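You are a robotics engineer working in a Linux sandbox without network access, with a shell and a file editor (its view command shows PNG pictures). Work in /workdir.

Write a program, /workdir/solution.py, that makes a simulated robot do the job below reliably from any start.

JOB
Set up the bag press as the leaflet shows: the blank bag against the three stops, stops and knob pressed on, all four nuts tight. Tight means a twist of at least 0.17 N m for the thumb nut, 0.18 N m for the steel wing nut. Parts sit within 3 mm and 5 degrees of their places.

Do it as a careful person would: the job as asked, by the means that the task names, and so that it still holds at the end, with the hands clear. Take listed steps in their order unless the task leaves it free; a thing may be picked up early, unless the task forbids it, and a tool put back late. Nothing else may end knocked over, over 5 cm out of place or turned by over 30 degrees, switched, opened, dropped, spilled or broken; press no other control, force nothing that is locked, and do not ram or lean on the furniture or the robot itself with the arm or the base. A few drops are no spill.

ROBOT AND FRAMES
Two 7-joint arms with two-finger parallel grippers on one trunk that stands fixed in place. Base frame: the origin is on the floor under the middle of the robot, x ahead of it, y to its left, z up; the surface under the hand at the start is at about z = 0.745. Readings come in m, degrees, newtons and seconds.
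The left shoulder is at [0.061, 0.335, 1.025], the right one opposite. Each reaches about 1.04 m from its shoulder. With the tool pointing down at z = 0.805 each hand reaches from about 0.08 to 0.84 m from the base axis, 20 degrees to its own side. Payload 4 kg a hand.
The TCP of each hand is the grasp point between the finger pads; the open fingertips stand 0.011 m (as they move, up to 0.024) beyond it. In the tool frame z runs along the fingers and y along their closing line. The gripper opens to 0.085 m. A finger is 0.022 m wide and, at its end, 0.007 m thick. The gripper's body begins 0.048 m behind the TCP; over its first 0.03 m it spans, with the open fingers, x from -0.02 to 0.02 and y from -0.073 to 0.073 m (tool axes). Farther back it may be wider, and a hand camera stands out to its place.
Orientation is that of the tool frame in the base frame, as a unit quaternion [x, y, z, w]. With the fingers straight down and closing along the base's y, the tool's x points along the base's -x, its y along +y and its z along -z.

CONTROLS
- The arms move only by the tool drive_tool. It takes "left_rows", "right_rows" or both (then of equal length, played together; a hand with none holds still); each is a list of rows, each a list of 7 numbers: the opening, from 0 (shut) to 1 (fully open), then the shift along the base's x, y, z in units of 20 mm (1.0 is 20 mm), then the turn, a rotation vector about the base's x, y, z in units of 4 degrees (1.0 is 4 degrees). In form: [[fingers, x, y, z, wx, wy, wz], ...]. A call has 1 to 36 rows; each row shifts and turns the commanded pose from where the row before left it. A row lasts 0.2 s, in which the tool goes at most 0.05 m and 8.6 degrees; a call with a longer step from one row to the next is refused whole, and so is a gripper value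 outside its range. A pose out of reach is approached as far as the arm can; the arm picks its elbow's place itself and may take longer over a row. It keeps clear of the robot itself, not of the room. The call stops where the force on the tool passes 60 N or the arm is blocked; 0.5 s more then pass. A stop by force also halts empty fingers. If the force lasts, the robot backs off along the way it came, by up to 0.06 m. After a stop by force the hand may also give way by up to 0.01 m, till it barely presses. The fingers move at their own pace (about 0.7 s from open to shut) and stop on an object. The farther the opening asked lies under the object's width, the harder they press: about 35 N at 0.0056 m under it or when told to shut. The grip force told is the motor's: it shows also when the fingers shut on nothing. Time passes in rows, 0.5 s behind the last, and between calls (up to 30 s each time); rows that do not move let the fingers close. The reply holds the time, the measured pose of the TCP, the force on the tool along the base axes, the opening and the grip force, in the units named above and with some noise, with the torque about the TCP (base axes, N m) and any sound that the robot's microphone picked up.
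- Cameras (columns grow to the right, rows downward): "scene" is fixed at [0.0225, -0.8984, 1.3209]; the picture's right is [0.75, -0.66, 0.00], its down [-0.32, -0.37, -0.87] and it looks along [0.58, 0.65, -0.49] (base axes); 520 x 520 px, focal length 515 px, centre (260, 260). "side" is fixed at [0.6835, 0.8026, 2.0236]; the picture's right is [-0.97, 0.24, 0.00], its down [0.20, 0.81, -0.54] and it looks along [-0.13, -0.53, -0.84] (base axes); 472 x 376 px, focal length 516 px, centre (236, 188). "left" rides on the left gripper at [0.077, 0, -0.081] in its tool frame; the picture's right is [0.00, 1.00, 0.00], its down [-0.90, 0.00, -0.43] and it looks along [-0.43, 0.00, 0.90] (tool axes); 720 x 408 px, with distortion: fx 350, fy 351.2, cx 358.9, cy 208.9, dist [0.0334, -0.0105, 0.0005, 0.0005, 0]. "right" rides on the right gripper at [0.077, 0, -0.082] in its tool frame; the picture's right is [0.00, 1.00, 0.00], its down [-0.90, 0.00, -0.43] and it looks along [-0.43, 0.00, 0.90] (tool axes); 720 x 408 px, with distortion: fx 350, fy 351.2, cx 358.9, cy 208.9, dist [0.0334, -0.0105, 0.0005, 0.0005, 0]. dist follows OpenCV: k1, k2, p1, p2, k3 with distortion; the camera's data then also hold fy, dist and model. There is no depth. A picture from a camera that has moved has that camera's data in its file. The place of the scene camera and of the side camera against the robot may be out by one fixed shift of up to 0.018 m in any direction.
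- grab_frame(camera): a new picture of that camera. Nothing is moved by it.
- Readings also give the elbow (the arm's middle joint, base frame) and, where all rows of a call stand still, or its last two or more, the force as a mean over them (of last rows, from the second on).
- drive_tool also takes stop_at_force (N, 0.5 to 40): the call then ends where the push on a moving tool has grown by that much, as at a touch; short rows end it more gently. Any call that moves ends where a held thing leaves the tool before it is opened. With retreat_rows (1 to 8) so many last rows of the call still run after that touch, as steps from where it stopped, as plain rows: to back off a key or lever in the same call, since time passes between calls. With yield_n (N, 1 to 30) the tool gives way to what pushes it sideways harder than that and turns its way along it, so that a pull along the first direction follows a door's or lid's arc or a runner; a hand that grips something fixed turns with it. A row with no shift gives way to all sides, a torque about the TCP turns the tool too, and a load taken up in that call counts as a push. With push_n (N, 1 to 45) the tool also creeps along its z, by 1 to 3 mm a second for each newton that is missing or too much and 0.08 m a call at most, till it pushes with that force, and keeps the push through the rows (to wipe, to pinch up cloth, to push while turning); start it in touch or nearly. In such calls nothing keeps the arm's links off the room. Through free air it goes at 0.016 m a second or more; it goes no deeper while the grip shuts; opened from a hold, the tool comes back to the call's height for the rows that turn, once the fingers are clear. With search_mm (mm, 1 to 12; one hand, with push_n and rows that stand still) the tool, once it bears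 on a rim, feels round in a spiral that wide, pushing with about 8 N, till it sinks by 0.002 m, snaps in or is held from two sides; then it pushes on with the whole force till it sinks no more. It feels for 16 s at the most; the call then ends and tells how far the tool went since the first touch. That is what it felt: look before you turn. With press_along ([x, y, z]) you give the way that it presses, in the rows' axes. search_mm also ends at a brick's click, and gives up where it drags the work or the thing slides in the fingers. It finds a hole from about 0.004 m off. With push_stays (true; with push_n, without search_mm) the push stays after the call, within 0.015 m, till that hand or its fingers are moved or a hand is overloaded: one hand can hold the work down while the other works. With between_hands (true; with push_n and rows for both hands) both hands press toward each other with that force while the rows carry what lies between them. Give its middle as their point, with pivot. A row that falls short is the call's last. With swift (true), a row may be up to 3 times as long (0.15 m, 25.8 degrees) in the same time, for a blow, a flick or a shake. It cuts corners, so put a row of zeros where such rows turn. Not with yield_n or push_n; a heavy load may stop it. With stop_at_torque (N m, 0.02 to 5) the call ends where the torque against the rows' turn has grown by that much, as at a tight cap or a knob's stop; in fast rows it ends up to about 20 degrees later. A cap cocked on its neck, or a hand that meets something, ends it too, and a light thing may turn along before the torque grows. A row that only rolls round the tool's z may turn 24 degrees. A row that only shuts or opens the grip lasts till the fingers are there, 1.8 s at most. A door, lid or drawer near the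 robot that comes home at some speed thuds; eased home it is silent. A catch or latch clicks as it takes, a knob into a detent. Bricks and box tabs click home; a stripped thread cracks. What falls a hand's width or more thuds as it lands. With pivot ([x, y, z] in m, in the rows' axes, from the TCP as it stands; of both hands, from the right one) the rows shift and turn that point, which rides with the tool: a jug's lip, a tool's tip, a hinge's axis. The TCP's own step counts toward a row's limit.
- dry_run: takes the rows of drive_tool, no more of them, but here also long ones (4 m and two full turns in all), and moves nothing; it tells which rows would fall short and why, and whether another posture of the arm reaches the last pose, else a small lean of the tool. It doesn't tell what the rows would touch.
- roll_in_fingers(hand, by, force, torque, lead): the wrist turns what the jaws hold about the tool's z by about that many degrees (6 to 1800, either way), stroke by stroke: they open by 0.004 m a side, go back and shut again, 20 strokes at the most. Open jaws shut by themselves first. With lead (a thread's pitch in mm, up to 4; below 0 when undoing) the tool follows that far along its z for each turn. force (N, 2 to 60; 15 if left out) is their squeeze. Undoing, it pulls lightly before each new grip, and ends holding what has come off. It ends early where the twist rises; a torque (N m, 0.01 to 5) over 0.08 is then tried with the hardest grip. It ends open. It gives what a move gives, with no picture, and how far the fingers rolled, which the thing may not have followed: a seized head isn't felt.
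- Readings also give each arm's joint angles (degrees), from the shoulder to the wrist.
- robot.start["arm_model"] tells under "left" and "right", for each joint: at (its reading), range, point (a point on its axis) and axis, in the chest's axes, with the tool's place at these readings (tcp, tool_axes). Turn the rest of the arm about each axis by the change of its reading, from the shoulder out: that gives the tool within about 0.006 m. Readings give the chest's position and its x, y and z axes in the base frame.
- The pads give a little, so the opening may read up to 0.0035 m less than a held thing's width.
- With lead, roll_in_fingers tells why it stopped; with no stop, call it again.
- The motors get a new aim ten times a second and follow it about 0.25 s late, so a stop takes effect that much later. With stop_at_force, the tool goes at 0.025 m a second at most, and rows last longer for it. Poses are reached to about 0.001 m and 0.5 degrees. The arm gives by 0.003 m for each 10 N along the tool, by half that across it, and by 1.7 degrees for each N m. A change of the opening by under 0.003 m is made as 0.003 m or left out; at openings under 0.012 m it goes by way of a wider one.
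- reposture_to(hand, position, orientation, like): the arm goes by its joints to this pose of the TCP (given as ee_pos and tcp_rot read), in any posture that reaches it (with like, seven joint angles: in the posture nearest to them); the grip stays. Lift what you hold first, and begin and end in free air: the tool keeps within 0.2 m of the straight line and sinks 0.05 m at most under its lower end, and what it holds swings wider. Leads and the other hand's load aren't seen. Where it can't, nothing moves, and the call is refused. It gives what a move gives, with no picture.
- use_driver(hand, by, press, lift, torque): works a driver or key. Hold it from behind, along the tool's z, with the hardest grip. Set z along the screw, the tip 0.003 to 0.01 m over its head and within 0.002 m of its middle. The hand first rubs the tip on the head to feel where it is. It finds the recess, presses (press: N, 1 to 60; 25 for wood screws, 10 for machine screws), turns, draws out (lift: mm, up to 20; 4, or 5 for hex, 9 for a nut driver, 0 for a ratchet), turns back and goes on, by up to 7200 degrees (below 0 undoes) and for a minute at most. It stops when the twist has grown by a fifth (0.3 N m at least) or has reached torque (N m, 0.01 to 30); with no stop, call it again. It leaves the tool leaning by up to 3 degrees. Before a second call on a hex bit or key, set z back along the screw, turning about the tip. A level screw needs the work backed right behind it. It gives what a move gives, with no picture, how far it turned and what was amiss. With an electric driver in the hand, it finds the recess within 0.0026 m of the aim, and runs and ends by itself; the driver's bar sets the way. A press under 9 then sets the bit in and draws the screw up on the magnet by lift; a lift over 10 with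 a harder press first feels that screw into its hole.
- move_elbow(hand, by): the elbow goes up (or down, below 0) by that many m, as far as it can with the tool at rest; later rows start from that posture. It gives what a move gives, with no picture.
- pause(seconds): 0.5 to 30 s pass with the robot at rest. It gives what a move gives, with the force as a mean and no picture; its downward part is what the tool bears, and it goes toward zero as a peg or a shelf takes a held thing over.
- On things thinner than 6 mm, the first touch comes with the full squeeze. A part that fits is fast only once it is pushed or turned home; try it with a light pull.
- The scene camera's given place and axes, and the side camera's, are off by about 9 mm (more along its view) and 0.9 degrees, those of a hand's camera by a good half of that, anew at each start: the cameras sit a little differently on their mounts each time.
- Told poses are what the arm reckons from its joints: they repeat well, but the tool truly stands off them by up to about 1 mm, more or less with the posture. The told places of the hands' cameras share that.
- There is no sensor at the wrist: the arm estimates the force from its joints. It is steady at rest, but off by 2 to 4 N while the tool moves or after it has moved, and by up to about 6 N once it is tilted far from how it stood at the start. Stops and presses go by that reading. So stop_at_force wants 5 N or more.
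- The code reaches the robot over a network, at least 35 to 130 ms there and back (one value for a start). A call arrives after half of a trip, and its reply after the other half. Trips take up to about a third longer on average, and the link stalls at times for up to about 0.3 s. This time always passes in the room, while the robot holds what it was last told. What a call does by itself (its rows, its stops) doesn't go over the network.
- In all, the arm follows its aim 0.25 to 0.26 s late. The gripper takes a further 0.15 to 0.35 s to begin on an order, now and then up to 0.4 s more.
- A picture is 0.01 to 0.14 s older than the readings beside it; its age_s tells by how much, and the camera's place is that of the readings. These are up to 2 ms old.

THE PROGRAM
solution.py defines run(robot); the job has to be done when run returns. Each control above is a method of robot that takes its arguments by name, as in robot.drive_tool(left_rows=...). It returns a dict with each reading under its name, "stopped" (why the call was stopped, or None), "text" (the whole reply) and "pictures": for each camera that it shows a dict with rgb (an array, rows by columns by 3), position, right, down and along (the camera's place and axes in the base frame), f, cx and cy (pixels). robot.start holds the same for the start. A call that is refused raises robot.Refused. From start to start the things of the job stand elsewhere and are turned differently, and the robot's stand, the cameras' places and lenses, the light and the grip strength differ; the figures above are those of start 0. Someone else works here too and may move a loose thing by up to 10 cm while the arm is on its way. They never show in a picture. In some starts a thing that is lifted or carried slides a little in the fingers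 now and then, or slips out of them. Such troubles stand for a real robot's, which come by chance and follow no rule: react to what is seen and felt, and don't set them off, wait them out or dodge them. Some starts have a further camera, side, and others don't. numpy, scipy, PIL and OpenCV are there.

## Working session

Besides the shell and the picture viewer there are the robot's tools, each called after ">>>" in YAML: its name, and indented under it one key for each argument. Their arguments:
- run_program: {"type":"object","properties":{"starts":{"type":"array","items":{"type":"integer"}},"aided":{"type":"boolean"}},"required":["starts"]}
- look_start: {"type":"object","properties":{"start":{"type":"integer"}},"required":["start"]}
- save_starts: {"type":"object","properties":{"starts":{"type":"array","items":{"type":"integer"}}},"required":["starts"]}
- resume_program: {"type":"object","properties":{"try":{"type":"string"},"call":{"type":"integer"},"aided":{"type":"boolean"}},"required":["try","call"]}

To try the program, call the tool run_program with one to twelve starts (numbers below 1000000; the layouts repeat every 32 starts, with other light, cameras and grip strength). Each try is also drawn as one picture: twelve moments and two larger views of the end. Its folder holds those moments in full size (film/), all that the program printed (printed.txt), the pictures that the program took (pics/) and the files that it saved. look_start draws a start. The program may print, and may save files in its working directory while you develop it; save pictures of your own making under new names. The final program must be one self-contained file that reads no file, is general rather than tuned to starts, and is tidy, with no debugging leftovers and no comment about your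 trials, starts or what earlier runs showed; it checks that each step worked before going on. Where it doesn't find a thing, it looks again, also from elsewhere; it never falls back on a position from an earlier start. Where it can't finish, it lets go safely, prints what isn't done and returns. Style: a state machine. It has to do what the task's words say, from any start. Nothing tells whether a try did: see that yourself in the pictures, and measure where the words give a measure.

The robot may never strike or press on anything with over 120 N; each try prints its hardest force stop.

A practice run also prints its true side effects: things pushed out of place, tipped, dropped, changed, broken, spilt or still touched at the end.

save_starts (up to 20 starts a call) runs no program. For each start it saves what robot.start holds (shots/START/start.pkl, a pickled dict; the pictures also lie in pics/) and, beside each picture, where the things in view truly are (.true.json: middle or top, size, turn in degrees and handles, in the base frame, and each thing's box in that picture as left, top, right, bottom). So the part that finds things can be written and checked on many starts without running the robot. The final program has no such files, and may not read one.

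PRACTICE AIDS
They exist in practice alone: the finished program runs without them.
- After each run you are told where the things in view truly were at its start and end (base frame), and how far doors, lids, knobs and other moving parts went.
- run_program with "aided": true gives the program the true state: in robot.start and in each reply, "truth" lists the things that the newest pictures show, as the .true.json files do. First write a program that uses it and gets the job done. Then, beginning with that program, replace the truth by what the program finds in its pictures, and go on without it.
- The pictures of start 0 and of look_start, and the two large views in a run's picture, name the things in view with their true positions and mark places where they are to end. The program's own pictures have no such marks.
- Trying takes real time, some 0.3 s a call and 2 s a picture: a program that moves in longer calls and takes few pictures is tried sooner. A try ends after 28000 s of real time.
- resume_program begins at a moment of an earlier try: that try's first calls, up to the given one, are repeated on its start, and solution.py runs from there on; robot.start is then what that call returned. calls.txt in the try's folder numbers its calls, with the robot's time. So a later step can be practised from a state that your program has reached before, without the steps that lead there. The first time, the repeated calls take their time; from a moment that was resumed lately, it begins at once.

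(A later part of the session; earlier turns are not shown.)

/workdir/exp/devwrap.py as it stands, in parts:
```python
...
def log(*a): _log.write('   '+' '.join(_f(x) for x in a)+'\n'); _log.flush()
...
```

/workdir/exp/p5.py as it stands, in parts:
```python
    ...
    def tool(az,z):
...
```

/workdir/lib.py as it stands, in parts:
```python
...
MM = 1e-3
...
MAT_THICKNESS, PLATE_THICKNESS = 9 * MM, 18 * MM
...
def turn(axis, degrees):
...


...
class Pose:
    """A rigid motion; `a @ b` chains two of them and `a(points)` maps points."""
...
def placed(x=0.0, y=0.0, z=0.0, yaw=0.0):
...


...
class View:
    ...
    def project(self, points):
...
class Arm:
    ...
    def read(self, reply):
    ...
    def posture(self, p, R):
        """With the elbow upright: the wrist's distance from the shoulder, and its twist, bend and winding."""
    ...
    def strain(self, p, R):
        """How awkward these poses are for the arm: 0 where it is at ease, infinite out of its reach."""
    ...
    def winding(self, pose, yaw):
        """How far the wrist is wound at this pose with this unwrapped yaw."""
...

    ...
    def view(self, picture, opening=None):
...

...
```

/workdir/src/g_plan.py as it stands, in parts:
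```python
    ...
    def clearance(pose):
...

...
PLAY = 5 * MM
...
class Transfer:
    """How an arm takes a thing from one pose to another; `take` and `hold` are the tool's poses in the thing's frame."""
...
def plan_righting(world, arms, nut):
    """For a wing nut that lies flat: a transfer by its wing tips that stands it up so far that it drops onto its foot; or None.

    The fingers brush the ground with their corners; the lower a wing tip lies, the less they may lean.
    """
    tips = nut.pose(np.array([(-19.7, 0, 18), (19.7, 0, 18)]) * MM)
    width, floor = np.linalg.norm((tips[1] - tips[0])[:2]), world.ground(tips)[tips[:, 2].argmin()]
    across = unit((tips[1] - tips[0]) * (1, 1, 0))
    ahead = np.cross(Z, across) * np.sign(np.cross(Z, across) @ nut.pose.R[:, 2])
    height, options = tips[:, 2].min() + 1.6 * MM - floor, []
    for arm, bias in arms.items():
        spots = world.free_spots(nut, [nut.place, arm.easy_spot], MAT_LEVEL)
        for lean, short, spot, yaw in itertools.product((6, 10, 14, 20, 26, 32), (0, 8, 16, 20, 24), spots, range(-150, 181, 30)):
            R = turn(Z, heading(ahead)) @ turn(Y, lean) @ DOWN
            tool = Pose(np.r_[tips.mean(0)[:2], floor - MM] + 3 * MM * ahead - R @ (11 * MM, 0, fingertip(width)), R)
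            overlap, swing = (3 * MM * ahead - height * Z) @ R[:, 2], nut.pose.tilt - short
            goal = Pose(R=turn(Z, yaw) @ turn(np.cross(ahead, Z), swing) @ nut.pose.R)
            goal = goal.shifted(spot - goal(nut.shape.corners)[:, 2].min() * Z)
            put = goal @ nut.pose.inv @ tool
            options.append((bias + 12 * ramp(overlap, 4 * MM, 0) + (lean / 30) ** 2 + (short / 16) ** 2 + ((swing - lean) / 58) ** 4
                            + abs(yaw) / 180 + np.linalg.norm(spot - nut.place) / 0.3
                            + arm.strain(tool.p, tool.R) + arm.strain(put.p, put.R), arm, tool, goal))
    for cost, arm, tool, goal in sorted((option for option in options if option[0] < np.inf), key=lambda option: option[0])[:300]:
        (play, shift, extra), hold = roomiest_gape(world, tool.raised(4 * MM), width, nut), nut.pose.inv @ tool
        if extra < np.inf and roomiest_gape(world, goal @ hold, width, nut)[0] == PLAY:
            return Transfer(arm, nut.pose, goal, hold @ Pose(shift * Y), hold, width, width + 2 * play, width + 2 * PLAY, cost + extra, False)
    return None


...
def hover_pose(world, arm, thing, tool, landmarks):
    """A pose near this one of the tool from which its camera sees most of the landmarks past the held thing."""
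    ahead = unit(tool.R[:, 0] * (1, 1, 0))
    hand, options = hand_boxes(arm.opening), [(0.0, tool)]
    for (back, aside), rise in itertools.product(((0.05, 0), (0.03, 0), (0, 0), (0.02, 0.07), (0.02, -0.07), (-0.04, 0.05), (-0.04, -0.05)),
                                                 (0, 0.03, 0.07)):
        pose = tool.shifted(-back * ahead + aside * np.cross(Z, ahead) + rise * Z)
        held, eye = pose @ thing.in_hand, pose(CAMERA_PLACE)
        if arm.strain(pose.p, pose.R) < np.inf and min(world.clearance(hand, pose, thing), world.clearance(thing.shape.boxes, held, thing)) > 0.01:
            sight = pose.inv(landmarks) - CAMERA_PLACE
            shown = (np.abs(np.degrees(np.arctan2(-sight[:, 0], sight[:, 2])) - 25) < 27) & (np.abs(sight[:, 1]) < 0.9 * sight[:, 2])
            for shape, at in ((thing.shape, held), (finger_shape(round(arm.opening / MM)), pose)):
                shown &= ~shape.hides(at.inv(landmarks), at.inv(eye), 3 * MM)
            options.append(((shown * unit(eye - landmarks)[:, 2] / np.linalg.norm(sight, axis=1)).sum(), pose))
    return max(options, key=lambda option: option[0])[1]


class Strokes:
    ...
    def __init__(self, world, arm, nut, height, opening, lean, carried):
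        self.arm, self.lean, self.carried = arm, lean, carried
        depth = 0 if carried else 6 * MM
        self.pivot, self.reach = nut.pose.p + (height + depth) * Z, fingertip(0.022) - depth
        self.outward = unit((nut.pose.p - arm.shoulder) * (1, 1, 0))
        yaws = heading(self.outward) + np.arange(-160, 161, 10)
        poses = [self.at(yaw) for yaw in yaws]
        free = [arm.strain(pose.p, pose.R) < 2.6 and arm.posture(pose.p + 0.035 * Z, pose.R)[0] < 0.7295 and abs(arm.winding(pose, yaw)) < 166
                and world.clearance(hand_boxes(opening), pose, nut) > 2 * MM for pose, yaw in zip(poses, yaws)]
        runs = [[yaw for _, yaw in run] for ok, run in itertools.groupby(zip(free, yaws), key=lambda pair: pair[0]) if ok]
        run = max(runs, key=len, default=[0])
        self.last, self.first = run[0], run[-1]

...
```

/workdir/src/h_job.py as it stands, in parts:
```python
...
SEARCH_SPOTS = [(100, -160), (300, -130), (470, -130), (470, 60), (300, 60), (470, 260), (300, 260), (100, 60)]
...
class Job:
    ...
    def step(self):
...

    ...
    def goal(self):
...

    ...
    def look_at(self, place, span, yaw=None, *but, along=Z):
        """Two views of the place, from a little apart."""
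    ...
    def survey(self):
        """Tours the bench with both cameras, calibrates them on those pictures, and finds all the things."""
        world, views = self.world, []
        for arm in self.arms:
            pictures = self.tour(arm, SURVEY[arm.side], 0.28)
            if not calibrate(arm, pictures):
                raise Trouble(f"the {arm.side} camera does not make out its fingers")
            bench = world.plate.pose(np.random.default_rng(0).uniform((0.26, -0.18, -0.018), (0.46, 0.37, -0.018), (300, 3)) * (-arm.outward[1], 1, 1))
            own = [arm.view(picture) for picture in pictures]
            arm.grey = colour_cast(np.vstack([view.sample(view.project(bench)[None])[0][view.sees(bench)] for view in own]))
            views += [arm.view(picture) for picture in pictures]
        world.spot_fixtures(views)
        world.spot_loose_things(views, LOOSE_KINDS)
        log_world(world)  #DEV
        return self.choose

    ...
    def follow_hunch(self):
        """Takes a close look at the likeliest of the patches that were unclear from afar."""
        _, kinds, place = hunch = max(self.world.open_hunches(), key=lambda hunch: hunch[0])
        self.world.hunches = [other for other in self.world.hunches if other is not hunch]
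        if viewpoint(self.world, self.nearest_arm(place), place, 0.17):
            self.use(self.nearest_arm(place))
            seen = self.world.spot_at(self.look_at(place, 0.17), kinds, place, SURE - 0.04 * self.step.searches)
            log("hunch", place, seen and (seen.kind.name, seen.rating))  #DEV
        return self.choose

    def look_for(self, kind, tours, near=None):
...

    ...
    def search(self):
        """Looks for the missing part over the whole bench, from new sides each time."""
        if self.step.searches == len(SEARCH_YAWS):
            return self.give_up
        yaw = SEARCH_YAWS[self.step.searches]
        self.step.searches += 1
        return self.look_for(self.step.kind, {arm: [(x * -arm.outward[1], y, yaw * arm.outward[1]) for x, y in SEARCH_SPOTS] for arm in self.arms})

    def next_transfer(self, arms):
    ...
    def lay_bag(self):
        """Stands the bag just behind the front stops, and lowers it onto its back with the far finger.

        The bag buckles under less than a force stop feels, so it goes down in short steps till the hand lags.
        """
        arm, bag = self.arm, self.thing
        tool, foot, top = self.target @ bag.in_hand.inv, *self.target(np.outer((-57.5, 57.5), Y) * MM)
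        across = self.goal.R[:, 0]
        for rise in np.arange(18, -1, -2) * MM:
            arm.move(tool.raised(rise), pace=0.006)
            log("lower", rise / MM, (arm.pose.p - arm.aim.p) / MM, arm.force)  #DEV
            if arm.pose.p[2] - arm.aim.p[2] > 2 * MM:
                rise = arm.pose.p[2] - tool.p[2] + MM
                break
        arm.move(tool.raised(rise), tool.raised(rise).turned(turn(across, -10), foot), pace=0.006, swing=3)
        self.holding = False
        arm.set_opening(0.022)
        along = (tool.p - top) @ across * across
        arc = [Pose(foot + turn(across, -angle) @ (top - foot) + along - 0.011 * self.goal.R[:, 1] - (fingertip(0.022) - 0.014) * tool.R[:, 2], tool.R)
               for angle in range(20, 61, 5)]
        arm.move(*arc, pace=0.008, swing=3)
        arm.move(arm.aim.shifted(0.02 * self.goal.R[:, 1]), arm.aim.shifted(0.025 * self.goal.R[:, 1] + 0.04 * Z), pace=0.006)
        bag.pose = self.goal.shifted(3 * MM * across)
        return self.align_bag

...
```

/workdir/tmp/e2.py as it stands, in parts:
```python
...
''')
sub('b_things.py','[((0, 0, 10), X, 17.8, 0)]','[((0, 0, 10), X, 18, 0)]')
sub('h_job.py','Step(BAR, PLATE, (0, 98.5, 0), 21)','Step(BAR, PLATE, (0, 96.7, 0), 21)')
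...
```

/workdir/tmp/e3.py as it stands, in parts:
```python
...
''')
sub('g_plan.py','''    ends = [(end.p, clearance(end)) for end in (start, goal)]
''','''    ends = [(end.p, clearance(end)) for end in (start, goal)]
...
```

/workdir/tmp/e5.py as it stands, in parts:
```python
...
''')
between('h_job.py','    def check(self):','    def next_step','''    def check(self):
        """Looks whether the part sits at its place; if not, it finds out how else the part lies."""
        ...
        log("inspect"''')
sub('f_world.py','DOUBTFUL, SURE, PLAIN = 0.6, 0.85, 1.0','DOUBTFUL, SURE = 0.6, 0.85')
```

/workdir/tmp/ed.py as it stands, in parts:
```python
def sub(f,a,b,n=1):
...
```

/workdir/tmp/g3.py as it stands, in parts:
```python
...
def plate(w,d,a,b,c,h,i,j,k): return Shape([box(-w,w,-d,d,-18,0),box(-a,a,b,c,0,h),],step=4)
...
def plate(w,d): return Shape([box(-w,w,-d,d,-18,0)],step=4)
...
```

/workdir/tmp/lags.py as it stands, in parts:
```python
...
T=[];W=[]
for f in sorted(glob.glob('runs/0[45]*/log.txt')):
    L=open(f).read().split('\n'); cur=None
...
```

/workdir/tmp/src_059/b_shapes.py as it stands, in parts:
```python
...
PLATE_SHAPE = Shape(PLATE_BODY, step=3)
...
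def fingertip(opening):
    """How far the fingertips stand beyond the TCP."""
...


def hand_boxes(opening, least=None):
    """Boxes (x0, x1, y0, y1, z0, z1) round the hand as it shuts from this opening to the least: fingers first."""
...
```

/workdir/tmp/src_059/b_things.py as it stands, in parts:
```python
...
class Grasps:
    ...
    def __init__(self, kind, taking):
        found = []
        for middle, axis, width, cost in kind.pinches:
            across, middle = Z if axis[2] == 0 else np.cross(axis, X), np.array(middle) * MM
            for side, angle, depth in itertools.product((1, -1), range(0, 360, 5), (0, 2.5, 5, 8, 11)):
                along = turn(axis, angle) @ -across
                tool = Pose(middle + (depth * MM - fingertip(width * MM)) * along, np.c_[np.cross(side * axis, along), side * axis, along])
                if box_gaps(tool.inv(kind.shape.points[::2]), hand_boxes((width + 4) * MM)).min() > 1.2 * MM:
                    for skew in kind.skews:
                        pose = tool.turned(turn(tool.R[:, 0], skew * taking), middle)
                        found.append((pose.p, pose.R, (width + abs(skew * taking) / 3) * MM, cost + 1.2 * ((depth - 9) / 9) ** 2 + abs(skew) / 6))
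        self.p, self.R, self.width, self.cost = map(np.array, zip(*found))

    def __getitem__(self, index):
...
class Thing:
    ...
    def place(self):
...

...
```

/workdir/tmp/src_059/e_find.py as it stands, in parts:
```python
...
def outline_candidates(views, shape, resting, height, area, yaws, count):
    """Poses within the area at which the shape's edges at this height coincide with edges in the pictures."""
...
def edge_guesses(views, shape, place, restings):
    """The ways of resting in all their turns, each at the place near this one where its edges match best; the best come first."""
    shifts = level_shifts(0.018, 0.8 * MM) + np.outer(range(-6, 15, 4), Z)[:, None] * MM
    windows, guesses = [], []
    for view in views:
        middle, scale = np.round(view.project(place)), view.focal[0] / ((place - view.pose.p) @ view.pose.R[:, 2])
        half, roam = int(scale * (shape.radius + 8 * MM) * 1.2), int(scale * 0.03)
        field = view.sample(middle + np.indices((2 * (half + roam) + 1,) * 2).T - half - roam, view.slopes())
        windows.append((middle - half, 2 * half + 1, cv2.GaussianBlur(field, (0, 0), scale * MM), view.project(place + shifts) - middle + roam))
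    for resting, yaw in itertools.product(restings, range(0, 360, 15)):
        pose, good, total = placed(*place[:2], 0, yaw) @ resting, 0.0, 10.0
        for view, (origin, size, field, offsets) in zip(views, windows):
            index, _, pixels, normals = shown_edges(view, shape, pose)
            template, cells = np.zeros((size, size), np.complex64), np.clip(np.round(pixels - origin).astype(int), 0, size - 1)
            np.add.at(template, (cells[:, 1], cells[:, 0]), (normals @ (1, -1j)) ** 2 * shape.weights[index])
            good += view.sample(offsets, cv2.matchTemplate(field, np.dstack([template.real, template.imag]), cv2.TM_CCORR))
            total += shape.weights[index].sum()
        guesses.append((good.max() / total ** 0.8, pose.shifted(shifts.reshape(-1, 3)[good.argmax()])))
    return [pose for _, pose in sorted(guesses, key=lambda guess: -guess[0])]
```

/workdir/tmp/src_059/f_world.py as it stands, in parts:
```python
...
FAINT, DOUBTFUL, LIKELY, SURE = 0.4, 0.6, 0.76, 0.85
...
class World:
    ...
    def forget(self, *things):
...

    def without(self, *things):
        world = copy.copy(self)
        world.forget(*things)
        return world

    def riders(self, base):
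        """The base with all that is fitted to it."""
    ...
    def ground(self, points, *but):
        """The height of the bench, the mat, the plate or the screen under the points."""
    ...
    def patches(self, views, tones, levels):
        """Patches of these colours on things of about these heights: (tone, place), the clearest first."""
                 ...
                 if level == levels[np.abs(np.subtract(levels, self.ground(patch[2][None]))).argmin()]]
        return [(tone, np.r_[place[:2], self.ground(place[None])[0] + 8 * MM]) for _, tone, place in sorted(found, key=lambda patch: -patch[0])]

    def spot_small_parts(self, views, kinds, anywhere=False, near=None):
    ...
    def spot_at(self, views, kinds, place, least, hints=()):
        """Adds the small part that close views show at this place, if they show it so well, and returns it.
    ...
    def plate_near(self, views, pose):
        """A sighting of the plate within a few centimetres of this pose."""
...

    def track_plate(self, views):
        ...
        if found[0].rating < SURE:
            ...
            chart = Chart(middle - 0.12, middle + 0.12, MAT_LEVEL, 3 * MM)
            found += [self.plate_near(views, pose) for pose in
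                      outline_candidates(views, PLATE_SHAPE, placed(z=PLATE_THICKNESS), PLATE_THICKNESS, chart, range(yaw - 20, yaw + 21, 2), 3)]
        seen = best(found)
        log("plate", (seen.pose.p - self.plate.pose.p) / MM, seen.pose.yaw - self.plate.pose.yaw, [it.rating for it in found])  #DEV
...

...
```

```bash
cd /workdir && cat > tmp/unused.py <<'EOF'
import ast,re,collections
s=open('/workdir/lib.py').read(); t=ast.parse(s)
words=collections.Counter(re.findall(r'[A-Za-z_]\w*',s))
names=set()
for n in ast.walk(t):
    if isinstance(n,(ast.FunctionDef,ast.ClassDef)): names.add(n.name)
    if isinstance(n,ast.Name) and isinstance(n.ctx,ast.Store): names.add(n.id)
    if isinstance(n,ast.Attribute) and isinstance(n.ctx,ast.Store): names.add(n.attr)
    if isinstance(n,ast.alias): names.add(n.name.split('.')[-1])
print([n for n in names if words[n]<2])
for f in ast.walk(t):
    if isinstance(f,ast.FunctionDef):
        loads={n.id for n in ast.walk(f) if isinstance(n,ast.Name) and isinstance(n.ctx,ast.Load)}
        st={n.id for n in ast.walk(f) if isinstance(n,ast.Name) and isinstance(n.ctx,ast.Store)}|{a.arg for a in f.args.args}
        u=st-loads-{'_','self'}
        if u: print(f.name,u)
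for i,l in enumerate(s.split('\n')):
    if len(l)>140: print(i,len(l),l.strip()[:60])
EOF
python3 tmp/unused.py; echo; grep -h -B1 "TROUBLE it slipped" runs/0[3-6]*/log.txt >/dev/null; for f in runs/0[3-6]*/log.txt; do awk -v f=$f '/^[a-z_]+ /{st=$0} /STOPPED.*left the tool/{ if (st !~ /^screw/) print f, st, $5}' $f; done | sed 's/runs\///; s/\/log.txt//' | cut -c1-100; echo; grep -c "^carry bag" runs/0[3-6]*/log.txt | awk -F: '{s+=$2} END {print "bag carries", s}';  grep -c "^carry " runs/0[3-6]*/log.txt | awk -F: '{s+=$2} END {print "carries", s}'
```

```text
['__call__', 'numpy', 'without', '__getitem__', '__matmul__']
follow_hunch {'seen'}
622 146 found.append((pose.p, pose.R, (width + abs(skew * taking) / 
1195 144 windows.append((middle - half, 2 * half + 1, cv2.GaussianBlu
1405 144 return [(tone, np.r_[place[:2], self.ground(place[None])[0] 
1544 145 outline_candidates(views, PLATE_SHAPE, placed(z=PLATE_THICKN
1882 142 return Transfer(arm, nut.pose, goal, hold @ Pose(shift * Y),
1929 147 if arm.strain(pose.p, pose.R) < np.inf and min(world.clearan
1948 142 free = [arm.strain(pose.p, pose.R) < 2.6 and arm.posture(pos
2209 151 bench = world.plate.pose(np.random.default_rng(0).uniform((0
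2286 147 return self.look_for(self.step.kind, {arm: [(x * -arm.outwar
2474 151 arc = [Pose(foot + turn(across, -angle) @ (top - foot) + alo

030_start130 grasp hinge bar #168 t316 v29 right 4
030_start130 carry jaw #258 t492 v48 right 13
030_start130 carry jaw #269 t508 v50 right 9
030_start133 carry hinge block #91 t189 v15 right 6
030_start133 grasp wing nut #280 t513 v58 right 4
030_start151 carry hinge block #133 t262 v18 right 26
032_start163 grasp hinge bar #203 t401 v37 left 4
032_start163 carry thumb nut #309 t651 v58 left 18
032_start163 grasp screen #591 t1248 v79 left 4
032_start163 grasp wing nut #700 t1429 v99 right 1
032_start163 grasp wing nut #711 t1448 v101 right 1
032_start163 grasp wing nut #722 t1468 v103 right 1
035_start231 grasp jaw #1047 t2114 v90 right 4
035_start233 grasp wing nut #740 t1527 v103 right 4
035_start240 carry stop #52 t133 v3 left 11
035_start240 seat hinge block #255 t482 v44 right 2
035_start240 carry hinge bar #293 t547 v54 left 6
035_start242 carry jaw #794 t1660 v79 right 7
035_start242 carry jaw #872 t1785 v93 left 14
037_start266 grasp bag #532 t1022 v73 left 4
037_start270 carry hinge block #170 t312 v28 right 15
037_start270 carry hinge block #181 t330 v30 right 15
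038_start278 grasp wing nut #1017 t2023 v121 right 4
038_start283 carry hinge block #238 t446 v45 right 15
038_start283 carry keeper #369 t690 v72 right 4
039_start286 grasp wing nut #549 t992 v81 right 4
039_start286 carry wing nut #565 t1020 v84 right 15
039_start288 grasp wing nut #678 t1389 v96 right 1
040_start291 carry thumb nut #276 t528 v53 left 6
040_start291 carry thumb nut #291 t551 v56 left 8
040_start291 grasp thumb nut #464 t880 v66 right 4
040_start303 carry hinge bar #226 t416 v41 left 4
040_start303 grasp hinge bar #231 t423 v42 left 4
040_start303 carry hinge bar #251 t482 v45 left 3
042_start326 carry stop #103 t229 v3 left 19
042_start328 carry stop #87 t179 v8 right 15
042_start328 carry hinge bar #288 t553 v49 left 4
042_start328 carry screen #630 t1257 v86 left 8
042_start329 carry hinge block #186 t336 v33 right 9
042_start329 set_down wing nut #659 t1231 v94 right 1
044_start322 grasp bag #190 t372 v32 left 4
044_start326 grasp hinge block #191 t381 v22 right 4
053_start320 carry wing nut #660 t1225 v93 right 10
053_start332 grasp wing nut #770 t1542 v90 right 4
053_start333 grasp wing nut #729 t1395 v100 right 4
054_start320 grasp wing nut #947 t2301 v21 right 4
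055_start334 carry stop #98 t208 v13 right 11
055_start334 grasp screen #773 t1695 v84 left 4
055_start335 carry stop #48 t138 v3 left 13
055_start335 carry wing nut #959 t2074 v107 left 3
055_start335 carry wing nut #1160 t2869 v127 left 5
055_start337 grasp screen #586 t1168 v77 left 4
055_start338 grasp squeegee #886 t1766 v105 right 4
057_start367 grasp screen #210 t432 v36 left 4
057_start368 grasp wing nut #389 t750 v55 right 4
057_start372 carry hinge block #118 t243 v17 left 13
057_start372 grasp hinge block #127 t285 v19 left 4
058_start371  1
058_start371  1
058_start371  1
058_start371  1
058_start371  1
058_start371  1
058_start371  1
058_start371  1
058_start371  1
058_start371  1
058_start371  1
058_start371  1
058_start371  1
058_start371  1
058_start371  1
058_start371  1
058_start371  1
058_start371  1
058_start371  1
058_start371  1
058_start371  1
058_start371  1
058_start371  1
058_start371  1
058_start371  1
058_start371  1
058_start371  1
059_start371  1
059_start371  1
059_start371  1
059_start371  1
059_start371  1
059_start371  1
059_start371  1
059_start371  1
059_start371  1
059_start371  1
059_start371  1
059_start371  1
059_start371  1
059_start371  1
059_start371  1
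059_start371  1
059_start371  1
059_start371  1
059_start371  1
059_start371  1
059_start371  1
059_start371  1
059_start371  1
060_start377 carry keeper #291 t598 v44 right 7
060_start377 carry jaw #638 t1254 v80 left 7
060_start395 grasp rest #176 t349 v29 right 1

bag carries 85
carries 1898
```

```bash
cd /workdir && grep -n "without\|copy\." src/*.py exp/devwrap.py exp/slip.py | cut -c1-140; cat > tmp/e1.py <<'EOF'
from ed import *
sub('f_world.py','''    def without(self, *things):
        world = copy.copy(self)
        world.forget(*things)
        return world

''','')
sub('h_job.py','''            seen = self.world.spot_at(self.look_at(place, 0.17), kinds, place, SURE - 0.04 * self.step.searches)
            log("hunch", place, seen and (seen.kind.name, seen.rating))  #DEV
''','''            self.world.spot_at(self.look_at(place, 0.17), kinds, place, SURE - 0.04 * self.step.searches)
            log("hunch", place, self.world.things[-1].kind.name, self.world.things[-1].place, self.world.things[-1].rating)  #DEV
''')
sub('b_things.py','''                        found.append((pose.p, pose.R, (width + abs(skew * taking) / 3) * MM, cost + 1.2 * ((depth - 9) / 9) ** 2 + abs(skew) / 6))
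''','''                        found.append((pose.p, pose.R, (width + abs(skew * taking) / 3) * MM,
                                      cost + 1.2 * ((depth - 9) / 9) ** 2 + abs(skew) / 6))
''')
sub('e_find.py','''        windows.append((middle - half, 2 * half + 1, cv2.GaussianBlur(field, (0, 0), scale * MM), view.project(place + shifts) - middle + roam))
''','''        windows.append((middle - half, 2 * half + 1, cv2.GaussianBlur(field, (0, 0), scale * MM),
                        view.project(place + shifts) - middle + roam))
''')
sub('f_world.py','''        return [(tone, np.r_[place[:2], self.ground(place[None])[0] + 8 * MM]) for _, tone, place in sorted(found, key=lambda patch: -patch[0])]
''','''        found.sort(key=lambda patch: -patch[0])
        return [(tone, np.r_[place[:2], self.ground(place[None])[0] + 8 * MM]) for _, tone, place in found]
''')
sub('f_world.py','''            found += [self.plate_near(views, pose) for pose in
                      outline_candidates(views, PLATE_SHAPE, placed(z=PLATE_THICKNESS), PLATE_THICKNESS, chart, range(yaw - 20, yaw + 21, 2), 3)]
''','''            yaws = range(yaw - 20, yaw + 21, 2)
            found += [self.plate_near(views, pose)
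                      for pose in outline_candidates(views, PLATE_SHAPE, placed(z=PLATE_THICKNESS), PLATE_THICKNESS, chart, yaws, 3)]
''')
sub('g_plan.py','''            return Transfer(arm, nut.pose, goal, hold @ Pose(shift * Y), hold, width, width + 2 * play, width + 2 * PLAY, cost + extra, False)
''','''            return Transfer(arm, nut.pose, goal, hold @ Pose(shift * Y), hold, width, width + 2 * play, width + 2 * PLAY,
                            cost + extra, False)
''')
sub('g_plan.py','''        if arm.strain(pose.p, pose.R) < np.inf and min(world.clearance(hand, pose, thing), world.clearance(thing.shape.boxes, held, thing)) > 0.01:
''','''        if (arm.strain(pose.p, pose.R) < np.inf and world.clearance(hand, pose, thing) > 0.01
                and world.clearance(thing.shape.boxes, held, thing) > 0.01):
''')
sub('g_plan.py','''        free = [arm.strain(pose.p, pose.R) < 2.6 and arm.posture(pose.p + 0.035 * Z, pose.R)[0] < 0.7295 and abs(arm.winding(pose, yaw)) < 166
                and world.clearance(hand_boxes(opening), pose, nut) > 2 * MM for pose, yaw in zip(poses, yaws)]
''','''        free = [arm.strain(pose.p, pose.R) < 2.6 and arm.posture(pose.p + 0.035 * Z, pose.R)[0] < 0.7295
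                and abs(arm.winding(pose, yaw)) < 166 and world.clearance(hand_boxes(opening), pose, nut) > 2 * MM
                for pose, yaw in zip(poses, yaws)]
''')
sub('h_job.py','''            bench = world.plate.pose(np.random.default_rng(0).uniform((0.26, -0.18, -0.018), (0.46, 0.37, -0.018), (300, 3)) * (-arm.outward[1], 1, 1))
''','''            beside = np.random.default_rng(0).uniform((0.26, -0.18, -0.018), (0.46, 0.37, -0.018), (300, 3))
            bench = world.plate.pose(beside * (-arm.outward[1], 1, 1))
''')
sub('h_job.py','''        return self.look_for(self.step.kind, {arm: [(x * -arm.outward[1], y, yaw * arm.outward[1]) for x, y in SEARCH_SPOTS] for arm in self.arms})
''','''        tours = {arm: [(x * -arm.outward[1], y, yaw * arm.outward[1]) for x, y in SEARCH_SPOTS] for arm in self.arms}
        return self.look_for(self.step.kind, tours)
''')
sub('h_job.py','''        along = (tool.p - top) @ across * across
        arc = [Pose(foot + turn(across, -angle) @ (top - foot) + along - 0.011 * self.goal.R[:, 1] - (fingertip(0.022) - 0.014) * tool.R[:, 2], tool.R)
               for angle in range(20, 61, 5)]
''','''        offset = (tool.p - top) @ across * across - 0.011 * self.goal.R[:, 1] - (fingertip(0.022) - 0.014) * tool.R[:, 2]
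        arc = [Pose(foot + turn(across, -angle) @ (top - foot) + offset, tool.R) for angle in range(20, 61, 5)]
''')
EOF
cd tmp && python3 e1.py && cd .. && python3 build.py dev && python3 tmp/unused.py && sed -n 1,113p src/b_shapes.py | cut -c1-170 | head -120
```

```text
src/a_geom.py:261:        view = copy.copy(self)
src/f_world.py:44:    def without(self, *things):
src/f_world.py:45:        world = copy.copy(self)
['numpy', '__getitem__', '__call__', '__matmul__']


# ---------------------------------------------------------------- the things, measured in mm

def pin(x, y, radius, top, foot=0.0, taper=1.2):
    return lathe([(radius, foot), (radius, top - 2.8), (radius - taper, top)], (x, y), 16)


def trough(length, width, height, inner_length, inner_width, y=0.0):
    a, b, c, d = length / 2, width / 2, inner_length / 2, inner_width / 2
    return [box(-a, a, y - b, y - d, 0, height), box(-a, a, y + d, y + b, 0, height),
            box(-a, -c, y - d, y + d, 0, height), box(c, a, y - d, y + d, 0, height)]


def bores(places, bottom, top, radius):
    return [disc((x, y, z), normal, radius) for x, y in places for z, normal in ((top, Z), (bottom, -Z))]


# The plate's frame lies in the middle of its top: x to the robot's right, y away from the robot.
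STOP_PINS = [(-135, 1.3), (-122, -68.2), (122, -68.2)]
REST_PLACES = [(-83, -103.7), (83, -103.7)]
HINGE_STUDS = [(-118, 121.8), (118, 121.8)]
SLOT_Y = -138
PLATE_PINS = ([pin(x, y, 3, 9.2) for x, y in STOP_PINS]
              + [pin(x + dx, y, 2.55, 14.4) for x, y in REST_PLACES for dx in (-8, 8)]
              + [pin(x, y, 2.8, 40.2, taper=0.8) for x, y in HINGE_STUDS] + [pin(x, y + 17, 3, 27.8) for x, y in HINGE_STUDS])
PLATE_BODY = [box(-146, 146, -150.4, 150.4, -18, 0)] + trough(126, 22, 18, 114, 8.6, SLOT_Y)
PLATE_SHAPE = Shape(PLATE_BODY, step=3)
PINS_SHAPE = Shape(PLATE_PINS, step=2)
WHOLE_PLATE_SHAPE = Shape(PLATE_BODY + PLATE_PINS, step=3)

WING = [(6, 3.9), (14.5, 8.6), (19.7, 18), (17, 23), (10, 21), (5.7, 12)]
BAR_STUDS = [(-55, 8), (55, 8)]
BAR_PINS = [pin(x, y, 2.8, 44, 22, 0.8) for x, y in BAR_STUDS]
SCREEN_PINS = [pin(0, -85, 3, 29, 20)]

STOP_SHAPE = Shape([lathe([(9, 0), (9, 18)])], [disc((0, 0, 0), -Z, 3)], fillet=1.45)
THREE_STOPS_SHAPE = Shape([lathe([(9, 0), (9, 18)], xy) for xy in STOP_PINS], fillet=1.45)
REST_SHAPE = Shape([box(-16, 16, -8, 8, 0, 22), box(-16, 16, 8, 25, 0, 3)], bores([(-8, 0), (8, 0)], 0, 22, 2.9), fillet=0.2)
BLOCK_SHAPE = Shape([box(-11.9, 11.9, -11.8, 25.3, 0, 21), box(-11.9, 11.9, -21.2, -11.8, 0, 9.3),
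                     box(-11.9, 11.9, -30.5, -21.2, 0, 21)], bores([(0, 0), (0, 17.3)], 0, 21, 3.4), fillet=0.3)
KEEPER_SHAPE = Shape([box(-11.8, 11.8, -30.6, 25.1, 0, 9)], bores([(0, 0), (0, 17.3)], 0, 9, 3.5), fillet=0.4)
THUMB_NUT_SHAPE = Shape([lathe([(11.8, 5.2), (11.8, 16)]), lathe([(6, 0), (6, 5.2)])], bores([(0, 0)], 0, 16, 3.1))
JAW_SHAPE = Shape([box(-12, 12, -26, 14, 0, 8.3), box(-12, 12, 8.6, 14, -8.3, 0)], bores([(0, 0)], 0, 8.3, 3.3))
WING_NUT_SHAPE = Shape([lathe([(7.5, 0), (7.5, 12)]), slab(WING, -1.7, 1.7), slab([(-x, z) for x, z in WING], -1.7, 1.7)],
                       bores([(0, 0)], 0, 12, 3))
KNOB_SHAPE = Shape([lathe([(10, 12), (12, 14), (12, 23.7), (11.3, 25.3), (9.7, 26)]), lathe([(7, 0), (7, 12)])],
                   [disc((0, 0, 0), -Z, 3)])
BAR_SHAPE = Shape([box(-105, 105, 0, 16, 0, 22), box(-105, 105, -20, 0, 0, 3), box(-105, -101, -20, 0, 3, 12),
                   box(101, 105, -20, 0, 3, 12), lathe([(3, -129), (3, 129)], (8.3, 13.8), 16, (1, 2, 0))] + BAR_PINS, step=2.5)
SCREEN_SHAPE = Shape(trough(200, 190, 20, 160, 150) + [box(-80, 80, -75, 75, 0, 0.8)] + SCREEN_PINS, step=3)
SQUEEGEE_SHAPE = Shape([box(-55, 55, -8.6, 8.6, 26, 65.6), box(-56, 56, -3, 3, 0, 26)], step=2.5)
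BAG_SHAPE = Shape([box(-145, 112.3, -57.5, 57.5, 0, 1), box(125.6, 145, -57.5, 57.5, 0, 1),
                   box(112.3, 125.6, -57.5, -27.5, 0, 1), box(112.3, 125.6, 27.5, 57.5, 0, 1)], step=3)
HOLDER_SHAPE = Shape(trough(128, 22, 17, 116, 8.4), step=2.5)
BAG_STAND_SHAPE = Shape([box(-70, 70, -10.6, 10.6, 0, 21)], step=2.5)
MAT_SHAPE = Shape([box(-468.5, 468.5, -282.5, 282.5, -9, 0)], step=8)
LEAFLET_SHAPE = Shape([np.array([(x, y + dy, z) for x in (-210, 210) for y, z in ((0, 3), (148, 259)) for dy in (0, 1)])], step=6)
EASEL_SHAPE = Shape([np.array([(x, y, z) for x in (-210, 210) for y, z in ((-2, 0), (148, 260), (200, 260), (200, 0))])], step=6)

# The hand, in the tool's frame.
DOWN = np.diag([1.0, -1.0, -1.0])
FULL_OPENING = 0.085
CAMERA_PLACE = np.array([0.077, 0, -0.081])
SHOULDER = np.array([0.061, 0.335, 1.025])
UPPER_ARM, FOREARM, WRIST_BEHIND = 0.42, 0.3143, 0.3095
GIVE_PER_NEWTON = 0.75 * MM
PALM = [(-19, 19, -42, 42, -100, -47), (-38, 38, -38, 38, -330, -98), (35, 101, -15, 15, -122, -80),
        (-55, -30, -15, 15, -122, -80), (35, 83, -50, 50, -165, -139), (-55, 55, -55, 55, -365, -255)]


def fingertip(opening):
    """How far the fingertips stand beyond the TCP."""
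    return (np.sqrt(57.2 ** 2 - (opening / MM / 2 - 6.5) ** 2) - 33.0) * MM


def hand_boxes(opening, least=None):
    """Boxes (x0, x1, y0, y1, z0, z1) round the hand as it shuts from this opening to the least: fingers first."""
    least = opening if least is None else least
    f, g, tip = least / MM / 2, opening / MM / 2, fingertip(least) / MM
    half = [(-7.5, 7.5, f, g + 6.5, tip - 38, tip), (-11, 11, f, g + 6.5, tip - 38, tip - 2),
            (-10, 10, g + 6.5, g + 13.5, tip - 38, tip - 6.5), (-19, 19, f - 2, g + 34, -100, tip - 36),
            (-14, 14, 0, max(68, g + 34), -100, tip - 62)]
    mirrored = [[b, (b[0], b[1], -b[3], -b[2], b[4], b[5])] for b in half]
    return np.array([b for pair in mirrored for b in pair] + PALM) * MM


def box_corners(boxes):
    return boxes[:, list(itertools.product((0, 1), (2, 3), (4, 5)))].reshape(-1, 3)


def box_gaps(points, boxes):
    """How far each point lies outside the nearest box."""
    points = points[..., None, :]
    outside = np.maximum(np.maximum(boxes[:, 0::2] - points, points - boxes[:, 1::2]), 0)
    return np.sqrt((outside * outside).sum(-1).min(-1))


@functools.cache
def pad_shape(opening_mm):
    """Both finger pads: a carrier with a layer of rubber on it."""
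    g, tip = opening_mm / 2, fingertip(opening_mm * MM) / MM
    edge = [(6.35 + 4.65 * np.cos(a), tip - 4.65 + 4.65 * np.sin(a)) for a in np.linspace(0, np.pi / 2, 5)] + [(11, tip - 37.1)]
    edge += [(-x, z) for x, z in edge]
    return Shape([slab(edge, side * (g + inner), side * (g + outer))
                  for side in (1, -1) for inner, outer in ((0.1, 1.45), (1.65, 6.65))])


@functools.cache
def finger_shape(opening_mm):
    """All of the fingers that the hand's own camera can see."""
    boxes = hand_boxes(opening_mm * MM)[4:8] / MM
    return Shape([p / MM for p in pad_shape(opening_mm).pieces] + [box(*b) for b in boxes], step=20)
```

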